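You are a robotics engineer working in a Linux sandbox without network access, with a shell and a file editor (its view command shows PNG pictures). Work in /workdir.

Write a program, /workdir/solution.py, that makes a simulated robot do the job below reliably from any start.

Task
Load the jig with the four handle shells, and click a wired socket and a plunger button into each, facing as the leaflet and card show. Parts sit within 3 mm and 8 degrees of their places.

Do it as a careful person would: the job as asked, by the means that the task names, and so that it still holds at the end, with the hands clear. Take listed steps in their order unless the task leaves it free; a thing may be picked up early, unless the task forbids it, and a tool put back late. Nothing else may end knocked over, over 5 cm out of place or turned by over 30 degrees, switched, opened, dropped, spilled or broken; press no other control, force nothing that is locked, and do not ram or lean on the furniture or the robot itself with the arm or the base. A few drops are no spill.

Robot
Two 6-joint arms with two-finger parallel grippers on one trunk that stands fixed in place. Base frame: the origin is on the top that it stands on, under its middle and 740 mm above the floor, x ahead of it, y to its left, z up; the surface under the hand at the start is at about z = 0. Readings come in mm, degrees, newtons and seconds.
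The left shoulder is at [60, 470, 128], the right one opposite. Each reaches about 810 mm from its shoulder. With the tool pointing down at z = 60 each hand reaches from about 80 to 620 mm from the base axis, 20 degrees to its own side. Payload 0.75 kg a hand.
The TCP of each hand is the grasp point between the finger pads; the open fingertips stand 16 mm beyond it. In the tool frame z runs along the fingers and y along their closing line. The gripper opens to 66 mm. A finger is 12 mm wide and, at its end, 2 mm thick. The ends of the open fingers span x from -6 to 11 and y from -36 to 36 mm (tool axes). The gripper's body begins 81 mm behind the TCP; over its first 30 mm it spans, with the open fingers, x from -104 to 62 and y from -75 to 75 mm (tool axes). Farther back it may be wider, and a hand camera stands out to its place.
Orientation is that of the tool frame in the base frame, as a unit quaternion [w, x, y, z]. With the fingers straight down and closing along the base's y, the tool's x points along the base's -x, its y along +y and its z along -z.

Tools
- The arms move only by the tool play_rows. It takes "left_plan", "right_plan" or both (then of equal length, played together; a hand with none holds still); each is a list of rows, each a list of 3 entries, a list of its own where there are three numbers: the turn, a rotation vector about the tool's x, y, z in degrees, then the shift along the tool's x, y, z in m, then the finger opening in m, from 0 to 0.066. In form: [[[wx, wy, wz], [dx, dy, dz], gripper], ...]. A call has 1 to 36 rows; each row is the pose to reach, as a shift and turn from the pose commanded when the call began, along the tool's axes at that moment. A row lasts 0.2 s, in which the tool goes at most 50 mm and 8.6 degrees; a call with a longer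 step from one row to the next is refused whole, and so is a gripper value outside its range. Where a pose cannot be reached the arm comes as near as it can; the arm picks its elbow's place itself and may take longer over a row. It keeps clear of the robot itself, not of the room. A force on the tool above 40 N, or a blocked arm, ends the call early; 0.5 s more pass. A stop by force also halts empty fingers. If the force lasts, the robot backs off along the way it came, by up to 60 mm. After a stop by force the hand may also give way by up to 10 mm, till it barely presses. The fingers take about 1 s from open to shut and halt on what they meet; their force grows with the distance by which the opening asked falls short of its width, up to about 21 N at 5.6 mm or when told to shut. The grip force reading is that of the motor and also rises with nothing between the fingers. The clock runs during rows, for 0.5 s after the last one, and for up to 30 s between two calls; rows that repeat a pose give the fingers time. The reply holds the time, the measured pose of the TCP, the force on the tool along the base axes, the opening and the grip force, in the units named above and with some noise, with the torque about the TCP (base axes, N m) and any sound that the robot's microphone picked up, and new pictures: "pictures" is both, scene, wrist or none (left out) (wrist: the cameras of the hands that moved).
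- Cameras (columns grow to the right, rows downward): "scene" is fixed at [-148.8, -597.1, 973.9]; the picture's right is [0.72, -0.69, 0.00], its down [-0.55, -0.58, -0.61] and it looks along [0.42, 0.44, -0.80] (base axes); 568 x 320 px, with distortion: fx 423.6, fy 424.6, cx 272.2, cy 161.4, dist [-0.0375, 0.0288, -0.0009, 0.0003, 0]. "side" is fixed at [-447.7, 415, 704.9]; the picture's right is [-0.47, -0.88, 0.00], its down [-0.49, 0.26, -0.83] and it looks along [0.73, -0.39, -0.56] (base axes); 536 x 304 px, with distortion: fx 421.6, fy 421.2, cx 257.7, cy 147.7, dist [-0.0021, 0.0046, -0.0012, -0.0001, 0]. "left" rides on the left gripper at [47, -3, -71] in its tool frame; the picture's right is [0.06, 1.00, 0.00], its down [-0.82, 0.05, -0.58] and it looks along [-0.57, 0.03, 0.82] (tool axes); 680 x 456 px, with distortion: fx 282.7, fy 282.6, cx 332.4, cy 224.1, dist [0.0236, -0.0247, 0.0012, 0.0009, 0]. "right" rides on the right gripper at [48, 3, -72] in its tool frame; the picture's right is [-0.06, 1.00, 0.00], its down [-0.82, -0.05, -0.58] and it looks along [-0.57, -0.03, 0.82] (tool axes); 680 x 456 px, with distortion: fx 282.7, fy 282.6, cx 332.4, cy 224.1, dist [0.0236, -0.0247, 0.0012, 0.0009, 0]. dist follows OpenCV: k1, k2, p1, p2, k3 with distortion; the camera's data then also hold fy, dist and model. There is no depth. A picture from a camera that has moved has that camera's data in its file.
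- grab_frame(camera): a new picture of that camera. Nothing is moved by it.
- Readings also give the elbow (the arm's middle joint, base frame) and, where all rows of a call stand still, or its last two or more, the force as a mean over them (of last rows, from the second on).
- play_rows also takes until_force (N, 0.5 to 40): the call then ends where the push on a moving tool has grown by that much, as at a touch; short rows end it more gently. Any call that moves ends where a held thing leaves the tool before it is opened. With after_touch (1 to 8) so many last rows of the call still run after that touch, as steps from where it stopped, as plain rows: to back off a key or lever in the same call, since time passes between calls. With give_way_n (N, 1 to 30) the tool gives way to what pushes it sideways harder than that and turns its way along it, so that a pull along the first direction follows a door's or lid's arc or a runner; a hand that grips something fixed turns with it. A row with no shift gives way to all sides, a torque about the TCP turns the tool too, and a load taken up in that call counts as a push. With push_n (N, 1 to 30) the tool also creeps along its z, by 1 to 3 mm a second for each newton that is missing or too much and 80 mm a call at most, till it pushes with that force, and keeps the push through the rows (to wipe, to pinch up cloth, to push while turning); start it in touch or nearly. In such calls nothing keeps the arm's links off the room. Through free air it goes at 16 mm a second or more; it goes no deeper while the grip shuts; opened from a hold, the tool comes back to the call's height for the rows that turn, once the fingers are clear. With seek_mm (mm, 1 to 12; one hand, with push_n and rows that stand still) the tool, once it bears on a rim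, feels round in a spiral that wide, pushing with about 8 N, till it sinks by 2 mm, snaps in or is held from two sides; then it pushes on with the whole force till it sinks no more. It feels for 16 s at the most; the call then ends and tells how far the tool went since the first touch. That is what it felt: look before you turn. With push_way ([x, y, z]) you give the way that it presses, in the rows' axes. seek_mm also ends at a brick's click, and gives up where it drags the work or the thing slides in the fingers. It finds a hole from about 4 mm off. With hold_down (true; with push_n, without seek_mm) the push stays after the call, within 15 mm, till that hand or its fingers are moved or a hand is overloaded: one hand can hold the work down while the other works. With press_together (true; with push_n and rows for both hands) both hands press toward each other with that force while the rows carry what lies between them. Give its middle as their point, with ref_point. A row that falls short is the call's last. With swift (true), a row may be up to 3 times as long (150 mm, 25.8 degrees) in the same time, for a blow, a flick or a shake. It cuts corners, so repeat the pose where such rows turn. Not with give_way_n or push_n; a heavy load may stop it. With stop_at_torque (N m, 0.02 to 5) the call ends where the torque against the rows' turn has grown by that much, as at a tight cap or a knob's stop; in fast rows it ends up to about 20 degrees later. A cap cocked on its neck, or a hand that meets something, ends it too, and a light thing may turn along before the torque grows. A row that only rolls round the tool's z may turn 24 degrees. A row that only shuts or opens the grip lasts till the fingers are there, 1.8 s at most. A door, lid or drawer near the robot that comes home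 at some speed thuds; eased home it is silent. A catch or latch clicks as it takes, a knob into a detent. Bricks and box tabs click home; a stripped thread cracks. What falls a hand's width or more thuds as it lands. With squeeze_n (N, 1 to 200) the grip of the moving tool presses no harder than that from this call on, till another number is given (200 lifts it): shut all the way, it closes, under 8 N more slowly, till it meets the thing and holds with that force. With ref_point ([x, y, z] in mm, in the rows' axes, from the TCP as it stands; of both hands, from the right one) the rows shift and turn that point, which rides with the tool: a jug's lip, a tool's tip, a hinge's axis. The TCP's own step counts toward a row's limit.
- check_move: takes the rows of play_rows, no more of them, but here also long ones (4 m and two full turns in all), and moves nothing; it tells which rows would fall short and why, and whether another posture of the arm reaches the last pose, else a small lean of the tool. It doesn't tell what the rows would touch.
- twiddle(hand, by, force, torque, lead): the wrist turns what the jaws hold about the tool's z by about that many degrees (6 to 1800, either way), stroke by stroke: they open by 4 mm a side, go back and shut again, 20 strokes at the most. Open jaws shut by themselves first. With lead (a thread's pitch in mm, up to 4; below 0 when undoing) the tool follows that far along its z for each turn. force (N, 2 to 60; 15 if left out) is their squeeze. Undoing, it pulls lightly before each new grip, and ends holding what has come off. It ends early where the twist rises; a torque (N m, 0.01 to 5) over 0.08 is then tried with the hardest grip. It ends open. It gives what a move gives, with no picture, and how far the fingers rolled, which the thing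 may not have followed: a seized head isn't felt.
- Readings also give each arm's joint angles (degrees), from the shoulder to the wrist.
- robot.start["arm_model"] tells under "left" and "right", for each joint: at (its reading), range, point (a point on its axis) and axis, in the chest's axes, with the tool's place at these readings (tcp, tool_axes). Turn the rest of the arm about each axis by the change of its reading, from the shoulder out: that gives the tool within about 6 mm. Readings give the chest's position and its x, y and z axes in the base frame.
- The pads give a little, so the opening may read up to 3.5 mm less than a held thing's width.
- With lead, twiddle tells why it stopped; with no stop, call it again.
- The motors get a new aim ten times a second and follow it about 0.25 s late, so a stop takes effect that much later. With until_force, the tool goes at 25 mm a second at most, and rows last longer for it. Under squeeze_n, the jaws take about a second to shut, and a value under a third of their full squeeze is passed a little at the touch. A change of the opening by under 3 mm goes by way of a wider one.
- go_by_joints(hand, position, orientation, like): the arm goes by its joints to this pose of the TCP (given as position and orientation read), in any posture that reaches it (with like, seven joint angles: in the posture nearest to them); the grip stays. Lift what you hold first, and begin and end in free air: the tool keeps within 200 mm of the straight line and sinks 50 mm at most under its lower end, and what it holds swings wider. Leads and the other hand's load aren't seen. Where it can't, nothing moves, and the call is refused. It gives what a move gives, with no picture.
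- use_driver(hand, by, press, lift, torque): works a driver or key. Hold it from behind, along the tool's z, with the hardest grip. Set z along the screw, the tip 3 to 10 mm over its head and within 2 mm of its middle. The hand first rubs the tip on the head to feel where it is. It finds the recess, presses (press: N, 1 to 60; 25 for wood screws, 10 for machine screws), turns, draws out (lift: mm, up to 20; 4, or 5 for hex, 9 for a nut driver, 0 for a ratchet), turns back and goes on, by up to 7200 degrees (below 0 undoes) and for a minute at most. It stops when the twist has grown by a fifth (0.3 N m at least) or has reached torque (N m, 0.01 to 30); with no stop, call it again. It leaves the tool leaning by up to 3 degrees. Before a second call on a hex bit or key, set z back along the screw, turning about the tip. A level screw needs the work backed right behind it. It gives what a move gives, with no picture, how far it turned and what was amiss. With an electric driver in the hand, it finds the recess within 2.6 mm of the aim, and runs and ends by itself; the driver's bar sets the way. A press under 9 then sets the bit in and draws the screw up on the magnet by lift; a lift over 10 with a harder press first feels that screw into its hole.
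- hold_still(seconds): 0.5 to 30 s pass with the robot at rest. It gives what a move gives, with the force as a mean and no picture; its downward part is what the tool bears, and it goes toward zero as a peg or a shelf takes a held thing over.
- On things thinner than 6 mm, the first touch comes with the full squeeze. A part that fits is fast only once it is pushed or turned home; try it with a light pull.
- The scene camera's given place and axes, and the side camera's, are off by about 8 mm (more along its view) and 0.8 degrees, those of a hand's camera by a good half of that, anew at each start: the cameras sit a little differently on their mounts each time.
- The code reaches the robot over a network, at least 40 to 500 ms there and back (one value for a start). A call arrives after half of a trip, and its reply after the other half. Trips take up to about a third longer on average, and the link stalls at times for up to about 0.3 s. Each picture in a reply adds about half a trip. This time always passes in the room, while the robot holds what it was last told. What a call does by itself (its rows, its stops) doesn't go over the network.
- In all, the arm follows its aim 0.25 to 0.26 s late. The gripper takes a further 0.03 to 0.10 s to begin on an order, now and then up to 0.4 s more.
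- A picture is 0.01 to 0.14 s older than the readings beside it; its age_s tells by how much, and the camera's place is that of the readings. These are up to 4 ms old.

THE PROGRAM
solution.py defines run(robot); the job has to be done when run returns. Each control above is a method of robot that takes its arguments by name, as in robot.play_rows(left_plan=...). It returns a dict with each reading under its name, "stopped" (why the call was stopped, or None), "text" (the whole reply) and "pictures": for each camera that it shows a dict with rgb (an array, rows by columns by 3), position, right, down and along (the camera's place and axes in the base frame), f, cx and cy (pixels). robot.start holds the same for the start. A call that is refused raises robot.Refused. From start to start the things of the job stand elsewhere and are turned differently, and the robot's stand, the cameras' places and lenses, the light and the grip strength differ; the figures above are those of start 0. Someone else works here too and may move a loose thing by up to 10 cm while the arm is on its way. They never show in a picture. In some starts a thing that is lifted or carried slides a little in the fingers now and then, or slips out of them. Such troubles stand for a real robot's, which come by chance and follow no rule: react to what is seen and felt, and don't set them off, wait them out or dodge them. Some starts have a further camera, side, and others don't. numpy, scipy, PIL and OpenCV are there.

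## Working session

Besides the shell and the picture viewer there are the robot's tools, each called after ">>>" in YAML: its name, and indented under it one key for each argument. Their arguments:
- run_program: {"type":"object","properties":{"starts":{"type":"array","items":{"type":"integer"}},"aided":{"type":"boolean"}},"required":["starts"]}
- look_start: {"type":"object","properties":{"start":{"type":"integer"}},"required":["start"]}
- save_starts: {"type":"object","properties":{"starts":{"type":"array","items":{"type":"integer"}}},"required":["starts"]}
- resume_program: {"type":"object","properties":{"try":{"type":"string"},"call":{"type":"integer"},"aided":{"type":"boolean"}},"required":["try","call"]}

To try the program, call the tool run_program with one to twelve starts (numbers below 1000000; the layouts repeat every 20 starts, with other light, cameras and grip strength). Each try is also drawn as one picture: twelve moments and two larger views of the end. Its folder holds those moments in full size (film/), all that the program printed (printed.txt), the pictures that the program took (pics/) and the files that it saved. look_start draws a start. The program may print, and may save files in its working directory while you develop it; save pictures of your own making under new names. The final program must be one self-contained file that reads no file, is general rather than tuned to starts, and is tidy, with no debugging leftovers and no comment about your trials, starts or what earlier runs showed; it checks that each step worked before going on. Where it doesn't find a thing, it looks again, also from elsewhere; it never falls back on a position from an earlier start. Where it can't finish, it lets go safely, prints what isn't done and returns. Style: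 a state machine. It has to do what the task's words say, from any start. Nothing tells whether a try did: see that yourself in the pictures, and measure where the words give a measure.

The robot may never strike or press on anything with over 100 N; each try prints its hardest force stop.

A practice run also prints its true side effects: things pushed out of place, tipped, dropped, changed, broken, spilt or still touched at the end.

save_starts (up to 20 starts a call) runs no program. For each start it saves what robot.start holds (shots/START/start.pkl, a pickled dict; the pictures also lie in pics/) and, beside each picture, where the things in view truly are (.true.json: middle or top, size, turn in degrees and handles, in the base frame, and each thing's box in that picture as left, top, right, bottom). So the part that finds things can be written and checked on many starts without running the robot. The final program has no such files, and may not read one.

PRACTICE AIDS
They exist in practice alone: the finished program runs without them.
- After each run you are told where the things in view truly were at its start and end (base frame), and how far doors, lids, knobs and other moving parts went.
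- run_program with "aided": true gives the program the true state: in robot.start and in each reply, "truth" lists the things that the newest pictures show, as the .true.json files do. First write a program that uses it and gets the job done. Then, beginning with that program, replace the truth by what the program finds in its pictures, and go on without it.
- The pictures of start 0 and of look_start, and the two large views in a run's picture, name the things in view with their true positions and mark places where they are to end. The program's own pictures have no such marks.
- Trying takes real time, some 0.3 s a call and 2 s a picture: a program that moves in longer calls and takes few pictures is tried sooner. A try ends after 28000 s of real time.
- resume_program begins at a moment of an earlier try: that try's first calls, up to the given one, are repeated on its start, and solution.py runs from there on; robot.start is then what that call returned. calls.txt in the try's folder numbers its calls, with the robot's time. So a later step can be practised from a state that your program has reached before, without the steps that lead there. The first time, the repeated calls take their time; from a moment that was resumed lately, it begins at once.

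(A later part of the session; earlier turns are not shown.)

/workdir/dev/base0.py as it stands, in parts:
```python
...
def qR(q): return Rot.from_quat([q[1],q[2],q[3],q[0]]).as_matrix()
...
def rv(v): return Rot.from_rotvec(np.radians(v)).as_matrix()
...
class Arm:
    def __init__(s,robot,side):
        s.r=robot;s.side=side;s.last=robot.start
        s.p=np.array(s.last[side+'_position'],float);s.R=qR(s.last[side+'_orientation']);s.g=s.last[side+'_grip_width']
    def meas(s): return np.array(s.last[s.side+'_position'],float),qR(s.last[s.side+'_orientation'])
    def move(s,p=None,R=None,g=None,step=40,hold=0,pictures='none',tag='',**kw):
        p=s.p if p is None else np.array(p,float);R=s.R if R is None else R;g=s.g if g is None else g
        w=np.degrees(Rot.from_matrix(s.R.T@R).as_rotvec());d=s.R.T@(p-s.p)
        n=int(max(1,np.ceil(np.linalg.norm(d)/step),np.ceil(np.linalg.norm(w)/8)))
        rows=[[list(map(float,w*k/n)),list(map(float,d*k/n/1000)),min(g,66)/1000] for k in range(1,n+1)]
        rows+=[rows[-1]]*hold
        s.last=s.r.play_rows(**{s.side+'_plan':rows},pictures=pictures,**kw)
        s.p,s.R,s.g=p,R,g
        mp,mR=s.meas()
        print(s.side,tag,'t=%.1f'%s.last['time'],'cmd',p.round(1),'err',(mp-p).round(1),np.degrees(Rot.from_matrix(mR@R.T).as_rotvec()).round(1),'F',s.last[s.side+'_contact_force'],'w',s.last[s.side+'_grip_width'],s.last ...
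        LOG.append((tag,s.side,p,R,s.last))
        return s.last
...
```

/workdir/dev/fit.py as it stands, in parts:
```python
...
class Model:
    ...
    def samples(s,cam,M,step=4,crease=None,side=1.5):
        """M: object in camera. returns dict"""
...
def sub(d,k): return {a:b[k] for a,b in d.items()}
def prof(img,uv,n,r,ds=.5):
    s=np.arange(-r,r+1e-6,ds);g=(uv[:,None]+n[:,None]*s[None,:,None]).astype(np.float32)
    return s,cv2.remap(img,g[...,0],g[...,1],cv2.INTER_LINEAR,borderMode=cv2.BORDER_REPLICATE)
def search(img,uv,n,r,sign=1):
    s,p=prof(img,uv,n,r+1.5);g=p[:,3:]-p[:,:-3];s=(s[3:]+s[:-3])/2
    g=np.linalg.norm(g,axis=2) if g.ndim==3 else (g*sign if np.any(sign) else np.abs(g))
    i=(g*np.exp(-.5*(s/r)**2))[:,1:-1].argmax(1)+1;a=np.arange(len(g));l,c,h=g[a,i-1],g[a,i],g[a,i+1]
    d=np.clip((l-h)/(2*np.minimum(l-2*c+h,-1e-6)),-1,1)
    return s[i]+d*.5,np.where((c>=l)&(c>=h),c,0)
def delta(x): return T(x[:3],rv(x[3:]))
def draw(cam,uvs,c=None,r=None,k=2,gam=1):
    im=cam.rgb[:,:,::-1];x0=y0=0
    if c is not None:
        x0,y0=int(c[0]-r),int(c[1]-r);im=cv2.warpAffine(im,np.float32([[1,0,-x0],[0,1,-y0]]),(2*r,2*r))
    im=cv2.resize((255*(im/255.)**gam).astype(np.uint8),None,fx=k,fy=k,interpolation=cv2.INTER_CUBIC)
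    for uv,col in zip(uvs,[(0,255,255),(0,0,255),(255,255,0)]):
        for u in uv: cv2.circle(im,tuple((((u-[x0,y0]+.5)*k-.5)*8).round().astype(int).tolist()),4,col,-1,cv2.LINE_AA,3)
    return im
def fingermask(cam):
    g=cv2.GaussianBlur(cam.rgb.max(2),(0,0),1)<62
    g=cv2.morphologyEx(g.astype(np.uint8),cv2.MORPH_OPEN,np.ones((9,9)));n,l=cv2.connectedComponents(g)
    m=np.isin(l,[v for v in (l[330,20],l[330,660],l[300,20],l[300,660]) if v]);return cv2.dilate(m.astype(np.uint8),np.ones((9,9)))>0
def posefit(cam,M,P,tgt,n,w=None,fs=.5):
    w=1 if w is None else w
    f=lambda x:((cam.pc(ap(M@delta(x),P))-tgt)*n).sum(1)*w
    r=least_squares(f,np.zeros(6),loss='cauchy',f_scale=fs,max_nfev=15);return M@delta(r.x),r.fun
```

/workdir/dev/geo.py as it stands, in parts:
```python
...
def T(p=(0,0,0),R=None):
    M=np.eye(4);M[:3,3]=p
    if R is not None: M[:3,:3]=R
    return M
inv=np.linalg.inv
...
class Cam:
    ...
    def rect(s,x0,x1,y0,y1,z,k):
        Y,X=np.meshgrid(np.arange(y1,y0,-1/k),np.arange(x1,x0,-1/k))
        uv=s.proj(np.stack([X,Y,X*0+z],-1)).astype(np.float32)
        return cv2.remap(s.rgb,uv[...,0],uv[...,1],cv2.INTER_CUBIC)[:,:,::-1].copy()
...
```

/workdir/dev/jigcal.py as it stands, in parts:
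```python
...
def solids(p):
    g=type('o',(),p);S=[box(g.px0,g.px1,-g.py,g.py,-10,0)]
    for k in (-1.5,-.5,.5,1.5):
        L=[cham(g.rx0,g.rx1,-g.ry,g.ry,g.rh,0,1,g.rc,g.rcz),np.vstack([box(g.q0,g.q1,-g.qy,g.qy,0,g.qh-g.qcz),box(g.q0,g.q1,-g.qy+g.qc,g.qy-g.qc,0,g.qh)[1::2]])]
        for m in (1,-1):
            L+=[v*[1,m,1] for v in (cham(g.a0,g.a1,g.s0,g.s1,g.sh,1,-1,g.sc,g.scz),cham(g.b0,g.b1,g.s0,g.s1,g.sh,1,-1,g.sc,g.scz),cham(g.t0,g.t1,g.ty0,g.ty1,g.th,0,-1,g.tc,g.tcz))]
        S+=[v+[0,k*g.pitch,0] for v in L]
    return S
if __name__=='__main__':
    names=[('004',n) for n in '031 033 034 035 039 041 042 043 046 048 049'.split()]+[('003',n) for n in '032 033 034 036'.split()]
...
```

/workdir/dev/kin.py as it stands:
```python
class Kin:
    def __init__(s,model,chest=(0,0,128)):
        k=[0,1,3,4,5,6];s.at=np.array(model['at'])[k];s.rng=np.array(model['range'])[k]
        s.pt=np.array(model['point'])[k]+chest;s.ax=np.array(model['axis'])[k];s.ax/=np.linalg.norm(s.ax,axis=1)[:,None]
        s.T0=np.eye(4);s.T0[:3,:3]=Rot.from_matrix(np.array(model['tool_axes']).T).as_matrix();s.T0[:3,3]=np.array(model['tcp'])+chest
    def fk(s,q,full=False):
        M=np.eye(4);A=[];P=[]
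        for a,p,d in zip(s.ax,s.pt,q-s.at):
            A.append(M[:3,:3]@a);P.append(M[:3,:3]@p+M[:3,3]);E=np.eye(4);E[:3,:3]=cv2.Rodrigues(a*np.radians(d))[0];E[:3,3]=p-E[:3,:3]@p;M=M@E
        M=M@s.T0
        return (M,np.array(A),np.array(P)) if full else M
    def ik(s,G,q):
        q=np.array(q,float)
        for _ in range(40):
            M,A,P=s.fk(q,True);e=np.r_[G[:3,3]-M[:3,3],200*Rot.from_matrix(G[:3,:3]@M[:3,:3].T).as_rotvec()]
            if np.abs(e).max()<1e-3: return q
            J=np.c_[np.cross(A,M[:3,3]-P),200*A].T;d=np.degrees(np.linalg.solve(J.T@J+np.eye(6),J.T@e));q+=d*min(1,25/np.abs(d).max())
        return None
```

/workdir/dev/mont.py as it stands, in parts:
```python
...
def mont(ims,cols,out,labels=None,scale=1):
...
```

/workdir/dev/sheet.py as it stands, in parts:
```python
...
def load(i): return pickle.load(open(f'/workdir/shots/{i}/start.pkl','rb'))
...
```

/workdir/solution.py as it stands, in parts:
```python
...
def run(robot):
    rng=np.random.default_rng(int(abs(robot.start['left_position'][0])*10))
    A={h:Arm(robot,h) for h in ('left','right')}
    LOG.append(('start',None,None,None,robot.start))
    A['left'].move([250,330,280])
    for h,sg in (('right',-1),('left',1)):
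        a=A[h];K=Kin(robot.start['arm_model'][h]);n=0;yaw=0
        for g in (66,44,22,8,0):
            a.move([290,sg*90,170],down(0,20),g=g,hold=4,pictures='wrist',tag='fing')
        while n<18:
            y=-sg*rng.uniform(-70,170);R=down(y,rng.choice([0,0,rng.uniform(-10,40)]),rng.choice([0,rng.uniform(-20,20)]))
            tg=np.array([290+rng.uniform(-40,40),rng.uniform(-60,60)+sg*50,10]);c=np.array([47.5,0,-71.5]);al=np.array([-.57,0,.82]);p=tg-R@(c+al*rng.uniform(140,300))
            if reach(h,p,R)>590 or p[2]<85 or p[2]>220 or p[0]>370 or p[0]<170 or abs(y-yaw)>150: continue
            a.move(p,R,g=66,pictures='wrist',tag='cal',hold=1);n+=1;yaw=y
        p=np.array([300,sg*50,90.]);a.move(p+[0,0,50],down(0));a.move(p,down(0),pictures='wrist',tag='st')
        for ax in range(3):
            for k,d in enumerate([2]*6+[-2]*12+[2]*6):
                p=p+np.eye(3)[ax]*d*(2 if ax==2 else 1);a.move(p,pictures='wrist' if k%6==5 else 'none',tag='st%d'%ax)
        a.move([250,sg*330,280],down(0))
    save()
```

```bash
cd /workdir/dev; cat > kcal.py <<'E'
from fit import *
import jigcal
exec(open('/workdir/dev/kin.py').read())
from base0 import qR
P=dict(pitch=72,px0=-72.8,px1=64.8,py=153,rx0=-59.1,rx1=-53.1,ry=16,rh=9,rc=2,rcz=3,a0=-50,a1=-28,b0=16,b1=38,s0=22.6,s1=28.6,sh=9,sc=2,scz=3,q0=32,q1=50,qy=11,qh=10,t0=53.1,t1=59.1,ty0=13,ty1=24,th=15,tc=2,tcz=3,qc=2,qcz=3)
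JIG=Model(jigcal.solids(P))
def jigfit(c,M,coarse=24):
    G=cv2.GaussianBlur(c.rgb.astype(np.float32).mean(2),(0,0),.6);FM=fingermask(c)
    def vis(M):
        d=JIG.samples(c,M,6);u=d['uv'].round().astype(int)
        return sub(d,~FM[u[:,1],u[:,0]]&np.where(d['solid']==0,(d['out']<0)&(d['P'][:,2]>-.01),d['out']<=0))
    if coarse:
        d=vis(M);g=cv2.GaussianBlur(G,(0,0),2);best=[];sg=np.where(d['solid']==0,-1,1)
        for dx in range(-coarse,coarse+1,2):
            for dy in range(-coarse,coarse+1,2):
                s,q=prof(g,d['uv']+[dx,dy],d['n'],2,4);best.append((((q[:,1]-q[:,0])*sg).mean(),dx,dy))
        _,dx,dy=max(best);M=T(R=rv(np.degrees([-dy/283,dx/283,0])))@M
    for r in (8,6,4,2.5,2):
        d=vis(M);o,s=search(G,d['uv'],d['n'],r,np.where(d['solid']==0,-1,1)[:,None]);k=s>12
        M,res=posefit(c,M,d['P'][k],(d['uv']+d['n']*(o[:,None]-.15))[k],d['n'][k],fs=r/6)
    return M,(np.abs(res)<.5).sum()/len(k)
if __name__=='__main__':
  out={}
  for run,J0 in (('005_start3',None),('005_start13',None)):
    L=pickle.load(open(f'/workdir/runs/{run}/log.pkl','rb'));st=L[0][4]
    for h in ('right','left'):
        K=Kin(st['arm_model'][h]);rows=[];J=None
        for tag,side,p,R,r in L[1:]:
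            if side!=h: continue
            qr=np.array(r[h+'_joint angles'])[[0,1,3,4,5,6]];qc=K.ik(T(p,R),qr);qm=K.ik(T(r[h+'_position'],qR(r[h+'_orientation'])),qr);d=dict(tag=tag,qr=qr,qc=qc,qm=qm,F=r[h+'_contact_force'],Tq=r[h+'_torque'],Tm=T(r[h+'_position'],qR(r[h+'_orientation'])))
            if r.get('pictures'):
                c=Cam(r['pictures'][h]);d['Tc']=c.T
                if J is None:
                    best=[]
                    im=c.rect(100,500,-250,300,10,1).min(2)>150
                    im=cv2.morphologyEx(im.astype(np.uint8),cv2.MORPH_CLOSE,np.ones((25,25)))
                    for x in range(220,380,20):
                        for y in range(-80,120,20):
                            for a in (-10,0,10):
                                M=inv(c.T)@T([x,y,10],rv([0,0,a]));s=JIG.samples(c,M,12);g=cv2.GaussianBlur(c.rgb.astype(np.float32).mean(2),(0,0),4);_,q=prof(g,s['uv'],s['n'],4,8);best.append((((q[:,1]-q[:,0])*np.where(s['solid']==0,-3,1)).mean(),x,y,a))
                    cand=[jigfit(c,inv(c.T)@T([x,y,10],rv([0,0,a])),14) for _,x,y,a in sorted(best)[-8:]];J=c.T@max(cand,key=lambda t:t[1])[0]
                M,s=jigfit(c,inv(c.T)@J);d['M']=M;d['s']=s
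            rows.append(d)
        out[run,h]=(K,rows);print(run,h,J[:3,3],np.array([d['s'] for d in rows if 's' in d]))
  pickle.dump({k:(vars(K),r) for k,(K,r) in out.items()},open('kcal.pkl','wb'))
E
time python3 kcal.py; python3 - <<'E'
from kcal import *
D=pickle.load(open('kcal.pkl','rb'))
K,rows=D['005_start13','right']
for a,b in zip(rows[4:44],rows[5:45]): print(b['tag'],(b['qc']-a['qc']).round(1),(b['qm']-b['qc']),b['qr']/0.087890625%1 if 0 else '')
E
```

```text
005_start3 right [325.02  45.12   8.59] [0.6  0.6  0.54 0.54 0.59 0.62 0.61 0.68 0.71 0.58 0.63 0.67 0.66 0.62 0.57 0.5  0.69 0.67 0.62 0.56 0.63 0.69 0.66 0.67 0.67 0.73 0.73 0.69 0.68 0.62 0.64 0.68 0.66
 0.68 0.74 0.7 ]
005_start3 left [320.18  57.97   4.01] [0.8  0.58 0.53 0.36 0.41 0.87 0.78 0.81 0.85 0.79 0.86 0.88 0.9  0.81 0.85 0.86 0.83 0.85 0.92 0.85 0.79 0.88 0.86 0.82 0.82 0.83 0.88 0.82 0.86 0.84 0.83 0.83 0.81
 0.85 0.87 0.82]
005_start13 right [226.68   1.04   9.32] [0.75 0.77 0.75 0.74 0.77 0.87 0.85 0.82 0.85 0.87 0.89 0.85 0.88 0.92 0.85 0.93 0.88 0.84 0.82 0.89 0.87 0.86 0.85 0.85 0.84 0.86 0.82 0.83 0.85 0.86 0.87 0.85 0.85
 0.85 0.85 0.84]
005_start13 left [224.82   7.48  -3.25] [0.56 0.54 0.53 0.5  0.53 0.58 0.6  0.61 0.52 0.53 0.57 0.52 0.59 0.53 0.57 0.52 0.53 0.6  0.49 0.48 0.64 0.54 0.55 0.63 0.67 0.63 0.63 0.64 0.61 0.63 0.63 0.64 0.65
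 0.64 0.67 0.64]
cal [   2.1   -7.     9.7  -15.9  -15.  -105.9] [ 0.28  1.86 -0.84 -0.21  0.37  0.71] 
cal [ 7.8  6.9 -3.  -5.7 11.1  7.8] [-0.07 -0.28 -0.11 -0.35 -0.03 -0.08] 
cal [ 10.8 -10.3  12.5   5.8 -17.2 100.5] [-0.02  1.61 -0.45 -0.52  0.13 -0.06] 
cal [ -6.1  -5.    9.5  -0.   -4.5 -41.3] [ 0.29  1.3  -0.29 -0.52  0.17  0.47] 
cal [-15.1  25.3 -33.6  31.3  18.3  50.3] [ 0.15 -0.26 -0.11 -0.52  0.14 -0.11] 
cal [ 22.6 -25.8  27.3 -31.2 -11.6 -27. ] [-0.17  1.22 -0.01 -0.47 -0.13  0.25] 
cal [-8.8  5.4  4.5  0.  -9.9  4.7] [ 0.38 -0.09 -1.12 -0.58  0.81  0.23] 
cal [ 7.8 -7.9 -4.7 -0.  12.6  1.6] [ 0.7   1.48  0.43 -0.7  -0.32  0.65] 
cal [ -23.8   20.2  -13.9   -2.2    4.5 -124.3] [ 0.24 -0.54  0.81 -0.2  -0.62  0.54] 
cal [ 14.1 -21.2  27.2  15.6 -27.8 119.6] [ 0.04  1.33 -0.42 -0.46  0.14  0.19] 
cal [ -11.9   19.8  -30.5   -8.5   33.8 -107. ] [ 0.19 -0.71  0.61 -0.11 -0.26  0.21] 
cal [ -2.7 -12.9  20.5  -4.9 -19.7 -12.5] [ 0.13  1.37 -1.11  0.02  0.94  0.17] 
cal [ 18.    7.7  -6.8   3.7 -10.7 150.8] [ 0.1  -0.5   0.1  -0.57  0.68  0.17] 
cal [ -5.9  -9.6   6.9  -3.7  12.4 -53.7] [ 0.49  1.28 -0.26 -0.4  -0.41  0.87] 
cal [  9.3  21.3 -37.5  -1.3  28.   66.9] [ 0.05 -0.21  0.11 -0.59 -0.04 -0.08] 
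cal [  4.  -11.3  31.4  -5.3 -19.4 -20.4] [-0.39  1.11 -0.25 -0.31  0.25  0.23] 
cal [ -32.8  -20.3   14.4    6.1  -20.7 -150.8] [ 0.2   0.49  0.84 -0.41 -0.46  0.53] 
cal [ 7.9 13.4 -8.2  0.1  5.2  4.9] [ 0.22 -0.59  0.4  -0.34  0.06  0.33] 
 [ 11.1  11.8 -23.    0.6  14.9 143.2] [ 0.09 -0.26 -0.15 -0.47  0.54  0.02] 
st [-0.   1.9  6.6  0.  -8.5 -0. ] [ 0.09 -0.4  -0.73 -0.34  0.55  0.06] 
st0 [-0.2  0.2 -0.3 -0.   0.1 -0.2] [ 0.06 -0.56 -0.11 -0.34  0.09  0.26] 
st0 [-0.2  0.2 -0.3 -0.   0.1 -0.2] [ 0.12 -0.53  0.08 -0.35  0.12  0.32] 
st0 [-0.2  0.2 -0.3 -0.   0.1 -0.2] [ 0.15 -0.48  0.23 -0.47  0.12  0.37] 
st0 [-0.2  0.2 -0.3 -0.   0.1 -0.2] [ 0.2  -0.43  0.19 -0.47  0.11  0.43] 
st0 [-0.2  0.2 -0.3 -0.   0.1 -0.2] [ 0.22 -0.39  0.18 -0.47  0.07  0.45] 
st0 [-0.2  0.2 -0.4 -0.   0.1 -0.2] [ 0.1  -0.41  0.13 -0.47  0.14  0.32] 
st0 [ 0.2 -0.2  0.4  0.  -0.1  0.2] [-0.15 -0.11 -0.3  -0.47  0.28  0.08] 
st0 [ 0.2 -0.2  0.3  0.  -0.1  0.2] [-0.2   0.13 -0.69 -0.36  0.48 -0.23] 
st0 [ 0.2 -0.2  0.3  0.  -0.1  0.2] [-0.17  0.23 -0.62 -0.42  0.41 -0.19] 
st0 [ 0.2 -0.2  0.3  0.  -0.1  0.2] [-0.12  0.47 -0.59 -0.44  0.4  -0.12] 
st0 [ 0.2 -0.2  0.3  0.  -0.1  0.2] [-0.17  0.74 -0.92 -0.34  0.52 -0.2 ] 
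st0 [ 0.2 -0.2  0.3  0.  -0.1  0.2] [-0.05  0.96 -0.66 -0.47  0.49  0.07] 
st0 [ 0.2 -0.2  0.3  0.  -0.1  0.2] [-0.1   1.12 -0.68 -0.42  0.51  0.01] 
st0 [ 0.2 -0.2  0.3  0.  -0.1  0.2] [-0.05  1.3  -0.66 -0.38  0.47 -0.07] 
st0 [ 0.2 -0.2  0.3  0.  -0.1  0.2] [-0.07  1.5  -0.73 -0.38  0.6  -0.08] 
st0 [ 0.2 -0.2  0.3  0.  -0.1  0.2] [-0.05  1.63 -0.58 -0.49  0.52 -0.03] 
st0 [ 0.2 -0.2  0.3  0.  -0.1  0.2] [-0.13  1.76 -0.74 -0.49  0.55 -0.12] 
st0 [ 0.2 -0.2  0.3  0.  -0.1  0.2] [-0.07  1.74 -0.73 -0.43  0.47 -0.07] 
st0 [-0.2  0.2 -0.3 -0.   0.1 -0.2] [ 0.13  1.53 -0.41 -0.43  0.35  0.13] 
st0 [-0.2  0.2 -0.3 -0.   0.1 -0.2] [ 0.17  1.41 -0.27 -0.32  0.39  0.37] 
real	0m34.466s
user	0m33.623s
sys	0m0.426s
```

```bash
cd /workdir/dev; cat > kcal2.py <<'E'
from kcal import *
D=pickle.load(open('kcal.pkl','rb'))
def logm(M): return np.r_[M[:3,3],np.degrees(Rot.from_matrix(M[:3,:3]).as_rotvec())]
def grav(K,q):
    M,A,P=K.fk(q,True)
    pts=[((P[1]+P[2])/2,1.0,2),((P[2]+P[4])/2,0.9,4),(P[4]+M[:3,2]*70+M[:3,0]*10,0.9,6)]
    return np.array([sum(np.dot(np.cross(p-P[j],[0,0,-9.81*m/1000]),A[j]) for p,m,n in pts if j<n) for j in range(6)])
if __name__=='__main__':
 for key,(kv,rows) in D.items():
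    K=Kin.__new__(Kin);K.__dict__.update(kv);R=[d for d in rows if 'M' in d and d['s']>.45]
    C0=np.mean([inv(d['Tm'])@d['Tc'] for d in R],0);C0[:3,:3]=Rot.from_matrix(C0[:3,:3]).as_matrix();J0=R[0]['Tc']@R[0]['M'];J0=T([*J0[:2,3],10],rv([0,0,logm(J0)[5]]))
    G=np.array([grav(K,d['qm']) for d in R])
    for mode in range(4):
        def f(x,raw=False):
            o=[]
            for d,g in zip(R,G):
                q=d['qm']+x[9:15]
                if mode>0: q=q+x[15:21]*g
                if mode>1: q=q+x[21:27]*np.tanh((d['qc']-d['qm']-np.mean([e['qc']-e['qm'] for e in R],0))/.15)
                if mode>2: q=q+x[27:33]*np.tanh(g/.03)
                Tt=K.fk(q);E=inv(Tt)@(J0@delta([x[0],x[1],0,0,0,x[2]])@inv(d['M'])@inv(C0@delta(x[3:9])));e=logm(E);o.append(np.r_[Tt[:3,:3]@e[:3],Tt[:3,:3]@e[3:]])
            o=np.array(o)
            return o if raw else np.r_[(o*[1,1,1,3,3,3]).ravel(),x[3:6]/4,x[6:9]/.6,x[9:]/3]
        x=least_squares(f,np.zeros(33),max_nfev=8).x;o=f(x,True)
        print(key,mode,'rms',np.sqrt((o**2).mean(0)))
        if mode in(1,3): print('    cam',x[3:9],'off',x[9:15],'comp',x[15:21],'\n    bl',x[21:27],'gs',x[27:])
    if key[1]=='right' and '13' in key[0]: print(o[-13:]);print(G[:12])
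E
time python3 kcal2.py
```

```text
('005_start3', 'right') 0 rms [0.57 0.4  0.69 0.12 0.23 0.08]
('005_start3', 'right') 1 rms [0.57 0.37 0.65 0.13 0.23 0.08]
    cam [-2.02 -0.35  4.08  0.46 -0.1  -0.17] off [-0.   -0.25  0.99  1.18 -1.62 -3.  ] comp [ 0.    0.04 -0.27  0.    0.02  0.11] 
    bl [0. 0. 0. 0. 0. 0.] gs [0. 0. 0. 0. 0. 0.]
('005_start3', 'right') 2 rms [0.56 0.37 0.65 0.13 0.23 0.07]
('005_start3', 'right') 3 rms [0.56 0.37 0.65 0.13 0.23 0.07]
    cam [-2.01 -0.35  4.17  0.43 -0.11 -0.17] off [-0.   -0.15  0.58  1.18 -1.62 -3.01] comp [-0.    0.04 -0.31  0.08 -0.   -0.02] 
    bl [ 0.01 -0.01 -0.01 -0.01 -0.    0.06] gs [-0.   -0.15  0.58 -0.04 -0.01  0.03]
('005_start3', 'left') 0 rms [0.29 0.24 0.27 0.05 0.1  0.06]
('005_start3', 'left') 1 rms [0.28 0.24 0.23 0.05 0.09 0.06]
    cam [-0.45  1.11 -3.54  0.14 -0.55 -0.41] off [-0.    0.4  -0.13  1.25  0.51  0.66] comp [-0.   -0.03 -0.1  -0.04  0.19 -0.18] 
    bl [0. 0. 0. 0. 0. 0.] gs [0. 0. 0. 0. 0. 0.]
('005_start3', 'left') 2 rms [0.27 0.25 0.22 0.05 0.09 0.05]
('005_start3', 'left') 3 rms [0.27 0.23 0.21 0.05 0.09 0.06]
    cam [-0.47  1.2  -3.47  0.09 -0.55 -0.41] off [-0.    0.22 -0.03  1.24  0.51  0.64] comp [-0.   -0.04 -0.11  0.24  0.09  0.01] 
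    bl [-0.02  0.   -0.01  0.02 -0.01 -0.01] gs [-0.    0.22 -0.03 -0.09 -0.   -0.02]
('005_start13', 'right') 0 rms [0.24 0.19 0.39 0.05 0.09 0.06]
('005_start13', 'right') 1 rms [0.23 0.18 0.38 0.05 0.1  0.06]
    cam [ 1.51 -0.55  8.27  0.4   0.13 -0.06] off [-0.36  0.07  0.41  2.09  0.77 -2.45] comp [ 0.    0.   -0.16 -0.22 -0.    0.21] 
    bl [0. 0. 0. 0. 0. 0.] gs [0. 0. 0. 0. 0. 0.]
('005_start13', 'right') 2 rms [0.22 0.19 0.35 0.05 0.1  0.06]
('005_start13', 'right') 3 rms [0.22 0.18 0.35 0.05 0.1  0.05]
    cam [ 1.48 -0.47  8.24  0.39  0.13 -0.06] off [-0.35 -0.    0.37  2.09  0.76 -2.45] comp [-0.    0.01 -0.23 -0.15 -0.1   0.01] 
    bl [ 0.01 -0.02 -0.02  0.01 -0.    0.03] gs [ 0.   -0.    0.37 -0.02  0.02  0.05]
[[ 0.24 -0.34  1.13 -0.08  0.06 -0.04]
 [-0.2   0.25 -0.28 -0.05  0.13  0.02]
 [ 0.3  -0.1   0.28  0.05  0.    0.03]
 [ 0.32 -0.14 -0.21 -0.05  0.11 -0.05]
 [-0.36  0.14 -0.07  0.01  0.01 -0.01]
 [-0.02 -0.04 -0.15 -0.02  0.05 -0.07]
 [-0.13  0.23  0.32 -0.04 -0.07 -0.02]
 [-0.02  0.1  -0.01  0.04 -0.16 -0.02]
 [ 0.16 -0.27 -0.28  0.04 -0.   -0.08]
 [-0.03 -0.09 -0.48  0.03 -0.03  0.01]
 [ 0.21 -0.1  -0.33  0.    0.06 -0.07]
 [ 0.12  0.21  0.03 -0.05 -0.15 -0.08]
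 [-0.03  0.16  0.1   0.08 -0.09 -0.03]]
[[ 0.    7.91  3.79 -0.23 -0.18  0.  ]
 [ 0.    7.91  3.79 -0.23 -0.18  0.  ]
 [ 0.    7.91  3.79 -0.23 -0.17  0.  ]
 [ 0.    7.91  3.79 -0.23 -0.17  0.  ]
 [ 0.    7.91  3.79 -0.23 -0.17  0.  ]
 [ 0.    7.5   3.88  0.07 -0.07 -0.  ]
 [ 0.    7.81  3.71  0.13 -0.21 -0.01]
 [ 0.    7.05  3.81 -0.06 -0.06  0.  ]
 [ 0.    6.36  3.7  -0.01 -0.1   0.  ]
 [ 0.    8.81  3.81 -0.38 -0.13 -0.01]
 [ 0.    6.42  3.83 -0.05 -0.08  0.  ]
 [ 0.    6.76  3.72 -0.05 -0.06  0.  ]]
('005_start13', 'left') 0 rms [1.49 0.65 1.35 0.18 0.72 0.14]
('005_start13', 'left') 1 rms [1.59 0.56 1.4  0.16 0.61 0.17]
    cam [-2.29 -0.9  -0.49  0.61 -0.01  0.18] off [-0.06 -1.37  1.93  1.54  1.63 -2.79] comp [-0.    0.11 -0.68  1.8   3.29 -1.39] 
    bl [0. 0. 0. 0. 0. 0.] gs [0. 0. 0. 0. 0. 0.]
('005_start13', 'left') 2 rms [1.58 0.54 1.29 0.16 0.59 0.16]
('005_start13', 'left') 3 rms [1.59 0.54 1.3  0.17 0.59 0.14]
    cam [-2.32 -0.76 -0.37  0.64 -0.02  0.17] off [-0.06 -0.85  1.14  1.52  1.58 -2.75] comp [-0.    0.15 -0.75  2.07  3.45 -0.07] 
    bl [ 0.06 -0.09 -0.06 -0.03 -0.03  0.08] gs [-0.   -0.85  1.14 -0.02 -0.02 -0.33]
real	0m31.829s
user	0m31.418s
sys	0m0.073s
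```

```bash
cd /workdir/dev; sed -e "s/for mode in range(4)/for mode in (1,)/; s/max_nfev=8/max_nfev=25,loss='cauchy'/; s/if key\[1\]=='right' and '13' in key\[0\]: print(o\[-13:\]);print(G\[:12\])/if key[1]=='left' and '13' in key[0]: print(np.c_[o,[d['s'] for d in R],G[:,3:5],[d['qm'][3:] for d in R]][4:26])/" kcal2.py > /tmp/k3.py; PYTHONPATH=. python3 /tmp/k3.py | tail -25
```

```text
Traceback (most recent call last):
  File "/tmp/k3.py", line 1, in <module>
    from kcal import *
  File "/workdir/dev/kcal.py", line 1, in <module>
    from fit import *
  File "/workdir/dev/fit.py", line 1, in <module>
    from geo import *
  File "/workdir/dev/geo.py", line 1, in <module>
    import numpy as np,cv2,pickle,json,sys
ModuleNotFoundError: No module named 'cv2'
```

```bash
cd /workdir/dev; cp /tmp/k3.py k3.py; python3 k3.py | tail -25
```

```text
('005_start13', 'left') 1 rms [2.23 0.64 1.34 0.17 0.83 0.17]
    cam [-2.1  -0.74  0.06  0.47  0.11  0.2 ] off [ 2.42 -1.8   0.72  1.81  1.41 -2.73] comp [-0.    0.13 -0.22 -1.34  0.97 -0.5 ] 
    bl [0. 0. 0. 0. 0. 0.] gs [0. 0. 0. 0. 0. 0.]
[[  -0.48    0.59    0.82    0.04   -1.56    0.18    0.53   -0.23   -0.17   15.67   99.78   52.78]
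 [  -0.6    -0.1     0.85    0.21   -2.11    0.41    0.58   -0.33   -0.16   27.36  110.43   65.18]
 [  -1.01   -0.33   -0.32   -0.02   -1.06   -0.15    0.6    -0.08    0.03   -0.04   76.86  113.52]
 [  -0.73    0.07   -0.06    0.03   -0.5     0.08    0.61   -0.05    0.13   -3.75   64.11  107.2 ]
 [  -0.84    0.65    1.2    -0.16    0.19   -0.12    0.52    0.07   -0.06    0.09   72.13  -52.11]
 [   0.22    0.58    1.58    0.31    0.43   -0.02    0.53    0.08   -0.      0.14   68.99  -94.27]
 [  -0.23   -1.16    1.32    0.5     0.1    -0.33    0.57    0.08    0.04   -0.05   79.28 -110.68]
 [   0.67   -0.22    5.14    0.38   -0.16   -0.4     0.52    0.09   -0.03   -0.14   79.35  -77.19]
 [   0.07   -0.29   -0.29   -0.09   -0.47    0.      0.59   -0.08   -0.01   -0.16   75.32   82.07]
 [  -0.3     0.28   -1.62    0.27   -1.66    0.19    0.53   -0.22    0.02   13.37   83.22   98.12]
 [  -2.85   -0.08   -0.85   -0.41   -1.01   -0.01    0.57   -0.04   -0.09    0.23   76.48   24.21]
 [  -5.53    0.06   -0.71   -0.32   -0.1    -0.2     0.52    0.18   -0.06  -17.52   68.52   -6.98]
 [  -2.97    0.38    0.69   -0.05   -0.55    0.14    0.53    0.06   -0.07   -1.28   76.67  -31.16]
 [  -2.11    0.62    1.72    0.06   -0.3    -0.09    0.6     0.04   -0.09   -0.7    73.22  -22.33]
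 [   0.03    0.13    1.84   -0.16    0.36   -0.03    0.49    0.09   -0.02   -0.24   83.89  -74.6 ]
 [  -6.27   -0.88   -1.06    0.05   -0.77   -0.4     0.48    0.17   -0.12  -18.72   71.06    9.65]
 [  -0.65   -0.38   -0.07   -0.02   -0.57   -0.11    0.64   -0.08   -0.03   -0.33   74.6    70.76]
 [   0.93   -0.52    3.62   -0.08   -0.16   -0.13    0.54    0.03   -0.14    4.89   95.32  -64.37]
 [  -8.69   -2.93   -0.57   -0.08   -0.11   -0.15    0.55    0.36   -0.21  -32.1   110.82  -60.46]
 [   0.93    0.02    0.56    0.03    0.46   -0.04    0.63   -0.07   -0.03   -0.12   76.17   59.87]
 [   0.12    0.34   -0.78   -0.12    0.19   -0.05    0.67   -0.07   -0.04   -0.08   75.95   58.89]
 [   0.67   -0.09   -0.29    0.06    0.15   -0.04    0.63   -0.07   -0.05    0.02   75.91   59.67]]
```

```bash
cd /workdir/dev; python3 - <<'E'
from kcal2 import *
for key,(kv,rows) in D.items():
    e=np.array([d['qm']-d['qr'] for d in rows]);print(key,e.mean(0),e.std(0))
kv,rows=D['005_start13','left']
L=pickle.load(open('/workdir/runs/005_start13/log.pkl','rb'))
pics=[Cam(r['pictures']['left']) for t,s,p,R,r in L[1:] if s=='left' and r.get('pictures')]
R=[d for d in rows if 'M' in d]
mont([draw(pics[i],[JIG.samples(pics[i],R[i]['M'],3)['uv']],k=1) for i in (5,22)],2,'/workdir/v/m.png')
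E
```

```text
('005_start3', 'right') [-0.    0.01 -0.01 -0.    0.01  0.03] [0.04 0.05 0.07 0.05 0.07 0.06]
('005_start3', 'left') [ 0.   -0.01  0.01 -0.01 -0.    0.01] [0.04 0.04 0.06 0.06 0.06 0.05]
('005_start13', 'right') [-0.   -0.02  0.02  0.01 -0.02  0.01] [0.03 0.05 0.07 0.06 0.08 0.06]
('005_start13', 'left') [ 0.   -0.01  0.02 -0.02 -0.03 -0.02] [0.04 0.05 0.08 0.04 0.08 0.06]
```

View /workdir/v/m.png

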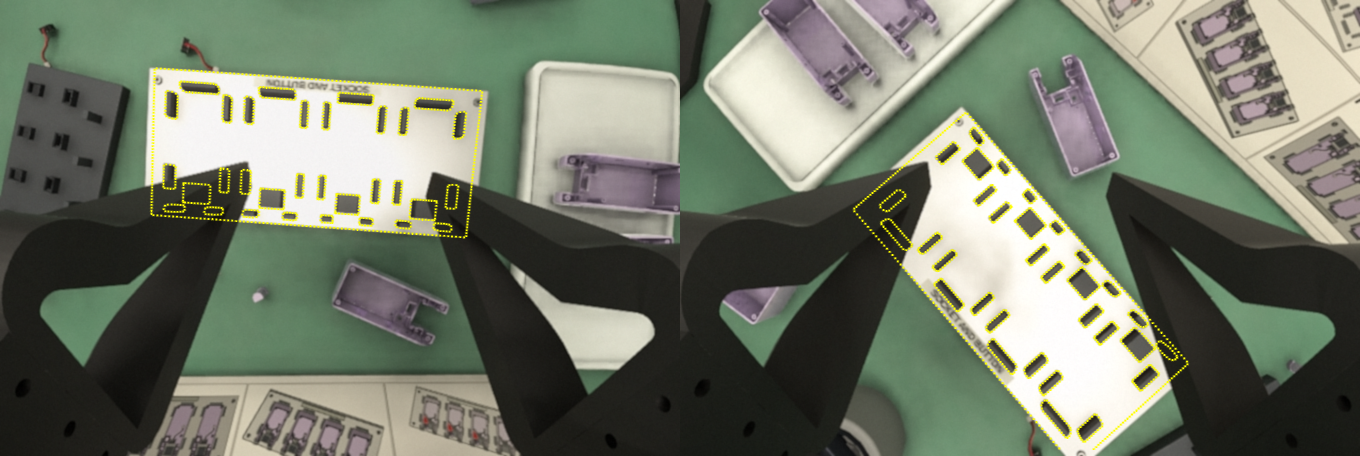

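```bash
cd /workdir/dev; cat > lens.py <<'E'
from kcal2 import *
import copy
out={}
for (run,h),(kv,rows) in D.items():
    L=pickle.load(open(f'/workdir/runs/{run}/log.pkl','rb'))
    pics=[Cam(r['pictures'][h]) for t,s,p,R,r in L[1:] if s==h and r.get('pictures')][4:24]
    Ms=[d['M'] for d in rows if 'M' in d][4:24]
    G=[cv2.GaussianBlur(c.rgb.astype(np.float32).mean(2),(0,0),.6) for c in pics];FM=[fingermask(c) for c in pics]
    c=copy.deepcopy(pics[0]);k=np.r_[c.K[0,0],c.K[1,1],c.K[0,2],c.K[1,2],c.d[:4]*100,0];k0=k.copy()
    def setk(k): c.K[0,0],c.K[1,1],c.K[0,2],c.K[1,2]=k[:4];c.d[:4]=k[4:8]/100
    for r in (5,4,3,2,2):
        C=[]
        for i,M in enumerate(Ms):
            d=JIG.samples(c,M,7);u=d['uv'].round().astype(int);d=sub(d,~FM[i][u[:,1],u[:,0]]&np.where(d['solid']==0,(d['out']<0)&(d['P'][:,2]>-.01),d['out']<=0))
            o,s=search(G[i],d['uv'],d['n'],r,np.where(d['solid']==0,-1,1)[:,None]);d['tgt']=d['uv']+d['n']*o[:,None];C.append(sub(d,s>12))
        for it in range(3):
            H=np.eye(9)*1e-3;b=np.zeros(9);keep=[];al=[]
            for M,d in zip(Ms,C):
                def f(x):
                    setk(k+x[6:]);return ((c.pc(ap(M@delta(x[:6]),d['P']))-d['tgt'])*d['n']).sum(1)+(k[8]+x[14])*np.where(d['solid']==0,-.5,1)
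                r0=f(np.zeros(15));J=np.array([(f(e*1e-3)-r0)/1e-3 for e in np.eye(15)]).T;w=1/(1+(r0/(r/5))**2);A=J.T@(J*w[:,None]);g=J.T@(w*r0);Ai=inv(A[:6,:6])
                H+=A[6:,6:]-A[6:,:6]@Ai@A[:6,6:];b+=g[6:]-A[6:,:6]@Ai@g[:6];keep.append((Ai,A[:6,6:],g[:6]));al.append(r0)
            dk=-np.linalg.solve(H,b);k=k+dk;setk(k);Ms=[M@delta(-Ai@(g+B@dk)) for M,(Ai,B,g) in zip(Ms,keep)]
    al=np.concatenate(al);print(run,h,k-k0,np.median(np.abs(al)),(np.abs(al)<.5).mean());out[run,h]=(k,Ms)
pickle.dump(out,open('lens.pkl','wb'))
E
time python3 lens.py
```

```text
005_start3 right [ 0.53  0.82 -0.32 -0.78 -0.01 -0.03 -0.04  0.02 -0.26] 0.09175656441195224 0.9811461638977039
005_start3 left [-0.69 -0.66 -0.35 -0.97 -0.13  0.06 -0.02  0.02 -0.15] 0.09304177960336099 0.9916296102537274
005_start13 right [ 0.66  0.53 -0.58  0.05  0.06 -0.03 -0.01  0.01 -0.09] 0.09205749659025063 0.9844734143840633
005_start13 left [ 0.61  0.57 -0.7  -0.17  0.08 -0.06 -0.03  0.01 -0.3 ] 0.09311920570398458 0.9728278555157827
real	0m6.763s
user	0m6.657s
sys	0m0.349s
```

```bash
cd /workdir/dev; sed -e "s/R=\[d for d in rows if 'M' in d and d\['s'\]>.45\]/R=[d for d in rows if 'M' in d][4:24];[d.update(M=M) for d,M in zip(R,pickle.load(open('lens.pkl','rb'))[key][1])]/; s/if key\[1\]=='right' and.*//" kcal2.py > k3.py; python3 k3.py
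```

```text
('005_start3', 'right') 0 rms [0.19 0.2  0.3  0.04 0.09 0.05]
('005_start3', 'right') 1 rms [0.19 0.23 0.29 0.05 0.06 0.05]
    cam [-2.5  -1.34  4.28  0.3  -0.03 -0.1 ] off [-0.    0.11  0.21  1.21 -1.76 -2.85] comp [ 0.   -0.01 -0.04 -0.45 -0.37  0.21] 
    bl [0. 0. 0. 0. 0. 0.] gs [0. 0. 0. 0. 0. 0.]
('005_start3', 'right') 2 rms [0.18 0.23 0.29 0.05 0.07 0.05]
('005_start3', 'right') 3 rms [0.17 0.23 0.29 0.05 0.07 0.05]
    cam [-2.5  -1.31  4.24  0.29 -0.03 -0.1 ] off [-0.    0.07  0.16  1.22 -1.77 -2.84] comp [ 0.   -0.02 -0.07 -0.43 -0.5  -0.  ] 
    bl [-0.    0.    0.   -0.02 -0.02  0.  ] gs [-0.    0.07  0.16 -0.01  0.02  0.07]
('005_start3', 'left') 0 rms [0.16 0.19 0.28 0.05 0.08 0.06]
('005_start3', 'left') 1 rms [0.16 0.16 0.27 0.05 0.07 0.05]
    cam [-0.64 -0.05 -2.36  0.19 -0.54 -0.4 ] off [-0.    0.02 -0.34  1.25  0.59  0.67] comp [-0.   -0.01  0.01  0.28  0.39 -0.09] 
    bl [0. 0. 0. 0. 0. 0.] gs [0. 0. 0. 0. 0. 0.]
('005_start3', 'left') 2 rms [0.16 0.17 0.25 0.05 0.07 0.05]
('005_start3', 'left') 3 rms [0.17 0.16 0.25 0.05 0.06 0.05]
    cam [-0.65 -0.01 -2.31  0.16 -0.54 -0.4 ] off [-0.    0.01 -0.16  1.25  0.58  0.68] comp [ 0.   -0.01  0.01  0.5   0.42  0.  ] 
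    bl [-0.   -0.   -0.02  0.01  0.   -0.01] gs [-0.    0.01 -0.16 -0.05 -0.   -0.01]
('005_start13', 'right') 0 rms [0.2  0.13 0.4  0.05 0.08 0.06]
('005_start13', 'right') 1 rms [0.2  0.13 0.37 0.04 0.07 0.07]
    cam [ 1.2   0.21  7.14  0.34  0.09 -0.09] off [ 0.    0.54 -0.01  2.15  0.58 -2.43] comp [-0.   -0.03 -0.06 -0.45 -0.32  0.43] 
    bl [0. 0. 0. 0. 0. 0.] gs [0. 0. 0. 0. 0. 0.]
('005_start13', 'right') 2 rms [0.18 0.16 0.35 0.04 0.07 0.06]
('005_start13', 'right') 3 rms [0.17 0.16 0.35 0.04 0.07 0.06]
    cam [ 1.18  0.27  7.01  0.35  0.09 -0.08] off [-0.    0.24  0.15  2.15  0.55 -2.43] comp [-0.   -0.03 -0.14 -0.5  -0.33  0.03] 
    bl [ 0.01 -0.02 -0.03  0.   -0.   -0.02] gs [0.   0.24 0.15 0.02 0.   0.07]
('005_start13', 'left') 0 rms [0.3  0.17 0.34 0.07 0.11 0.07]
('005_start13', 'left') 1 rms [0.27 0.17 0.3  0.07 0.11 0.07]
    cam [-2.46  1.71 -6.19 -0.08 -0.14  0.09] off [-0.    0.14  0.01  1.73  0.54 -2.72] comp [ 0.   -0.02  0.   -0.08 -0.32  0.06] 
    bl [0. 0. 0. 0. 0. 0.] gs [0. 0. 0. 0. 0. 0.]
('005_start13', 'left') 2 rms [0.28 0.12 0.24 0.08 0.11 0.06]
('005_start13', 'left') 3 rms [0.27 0.13 0.23 0.07 0.11 0.06]
    cam [-2.48  1.87 -6.15 -0.14 -0.15  0.08] off [-0.    0.02  0.17  1.73  0.5  -2.72] comp [-0.   -0.01 -0.06  0.04 -0.35 -0.01] 
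    bl [ 0.01 -0.02 -0.04  0.   -0.05 -0.03] gs [ 0.    0.02  0.17 -0.07 -0.02  0.04]
```

```bash
cd /workdir/dev; python3 - <<'E'
from fit import *
L=pickle.load(open('/workdir/runs/005_start13/log.pkl','rb'))
ims=[]
for t,s,p,R,r in L[1:]:
    if t=='fing' and s=='right':
        print(r['right_grip_width'],r['right_grasp_force']);ims.append((255*(r['pictures'][s]['rgb'][:,:,::-1]/255)**.45).astype(np.uint8))
mont([ims[0],ims[2],ims[4],cv2.resize(ims[3][130:282,220:446],None,fx=3,fy=3,interpolation=cv2.INTER_CUBIC)],2,'/workdir/v/m.png')
E
```

```text
66.0 0.1
43.9 0.0
22.1 0.1
8.2 0.1
0.0 18.5
```

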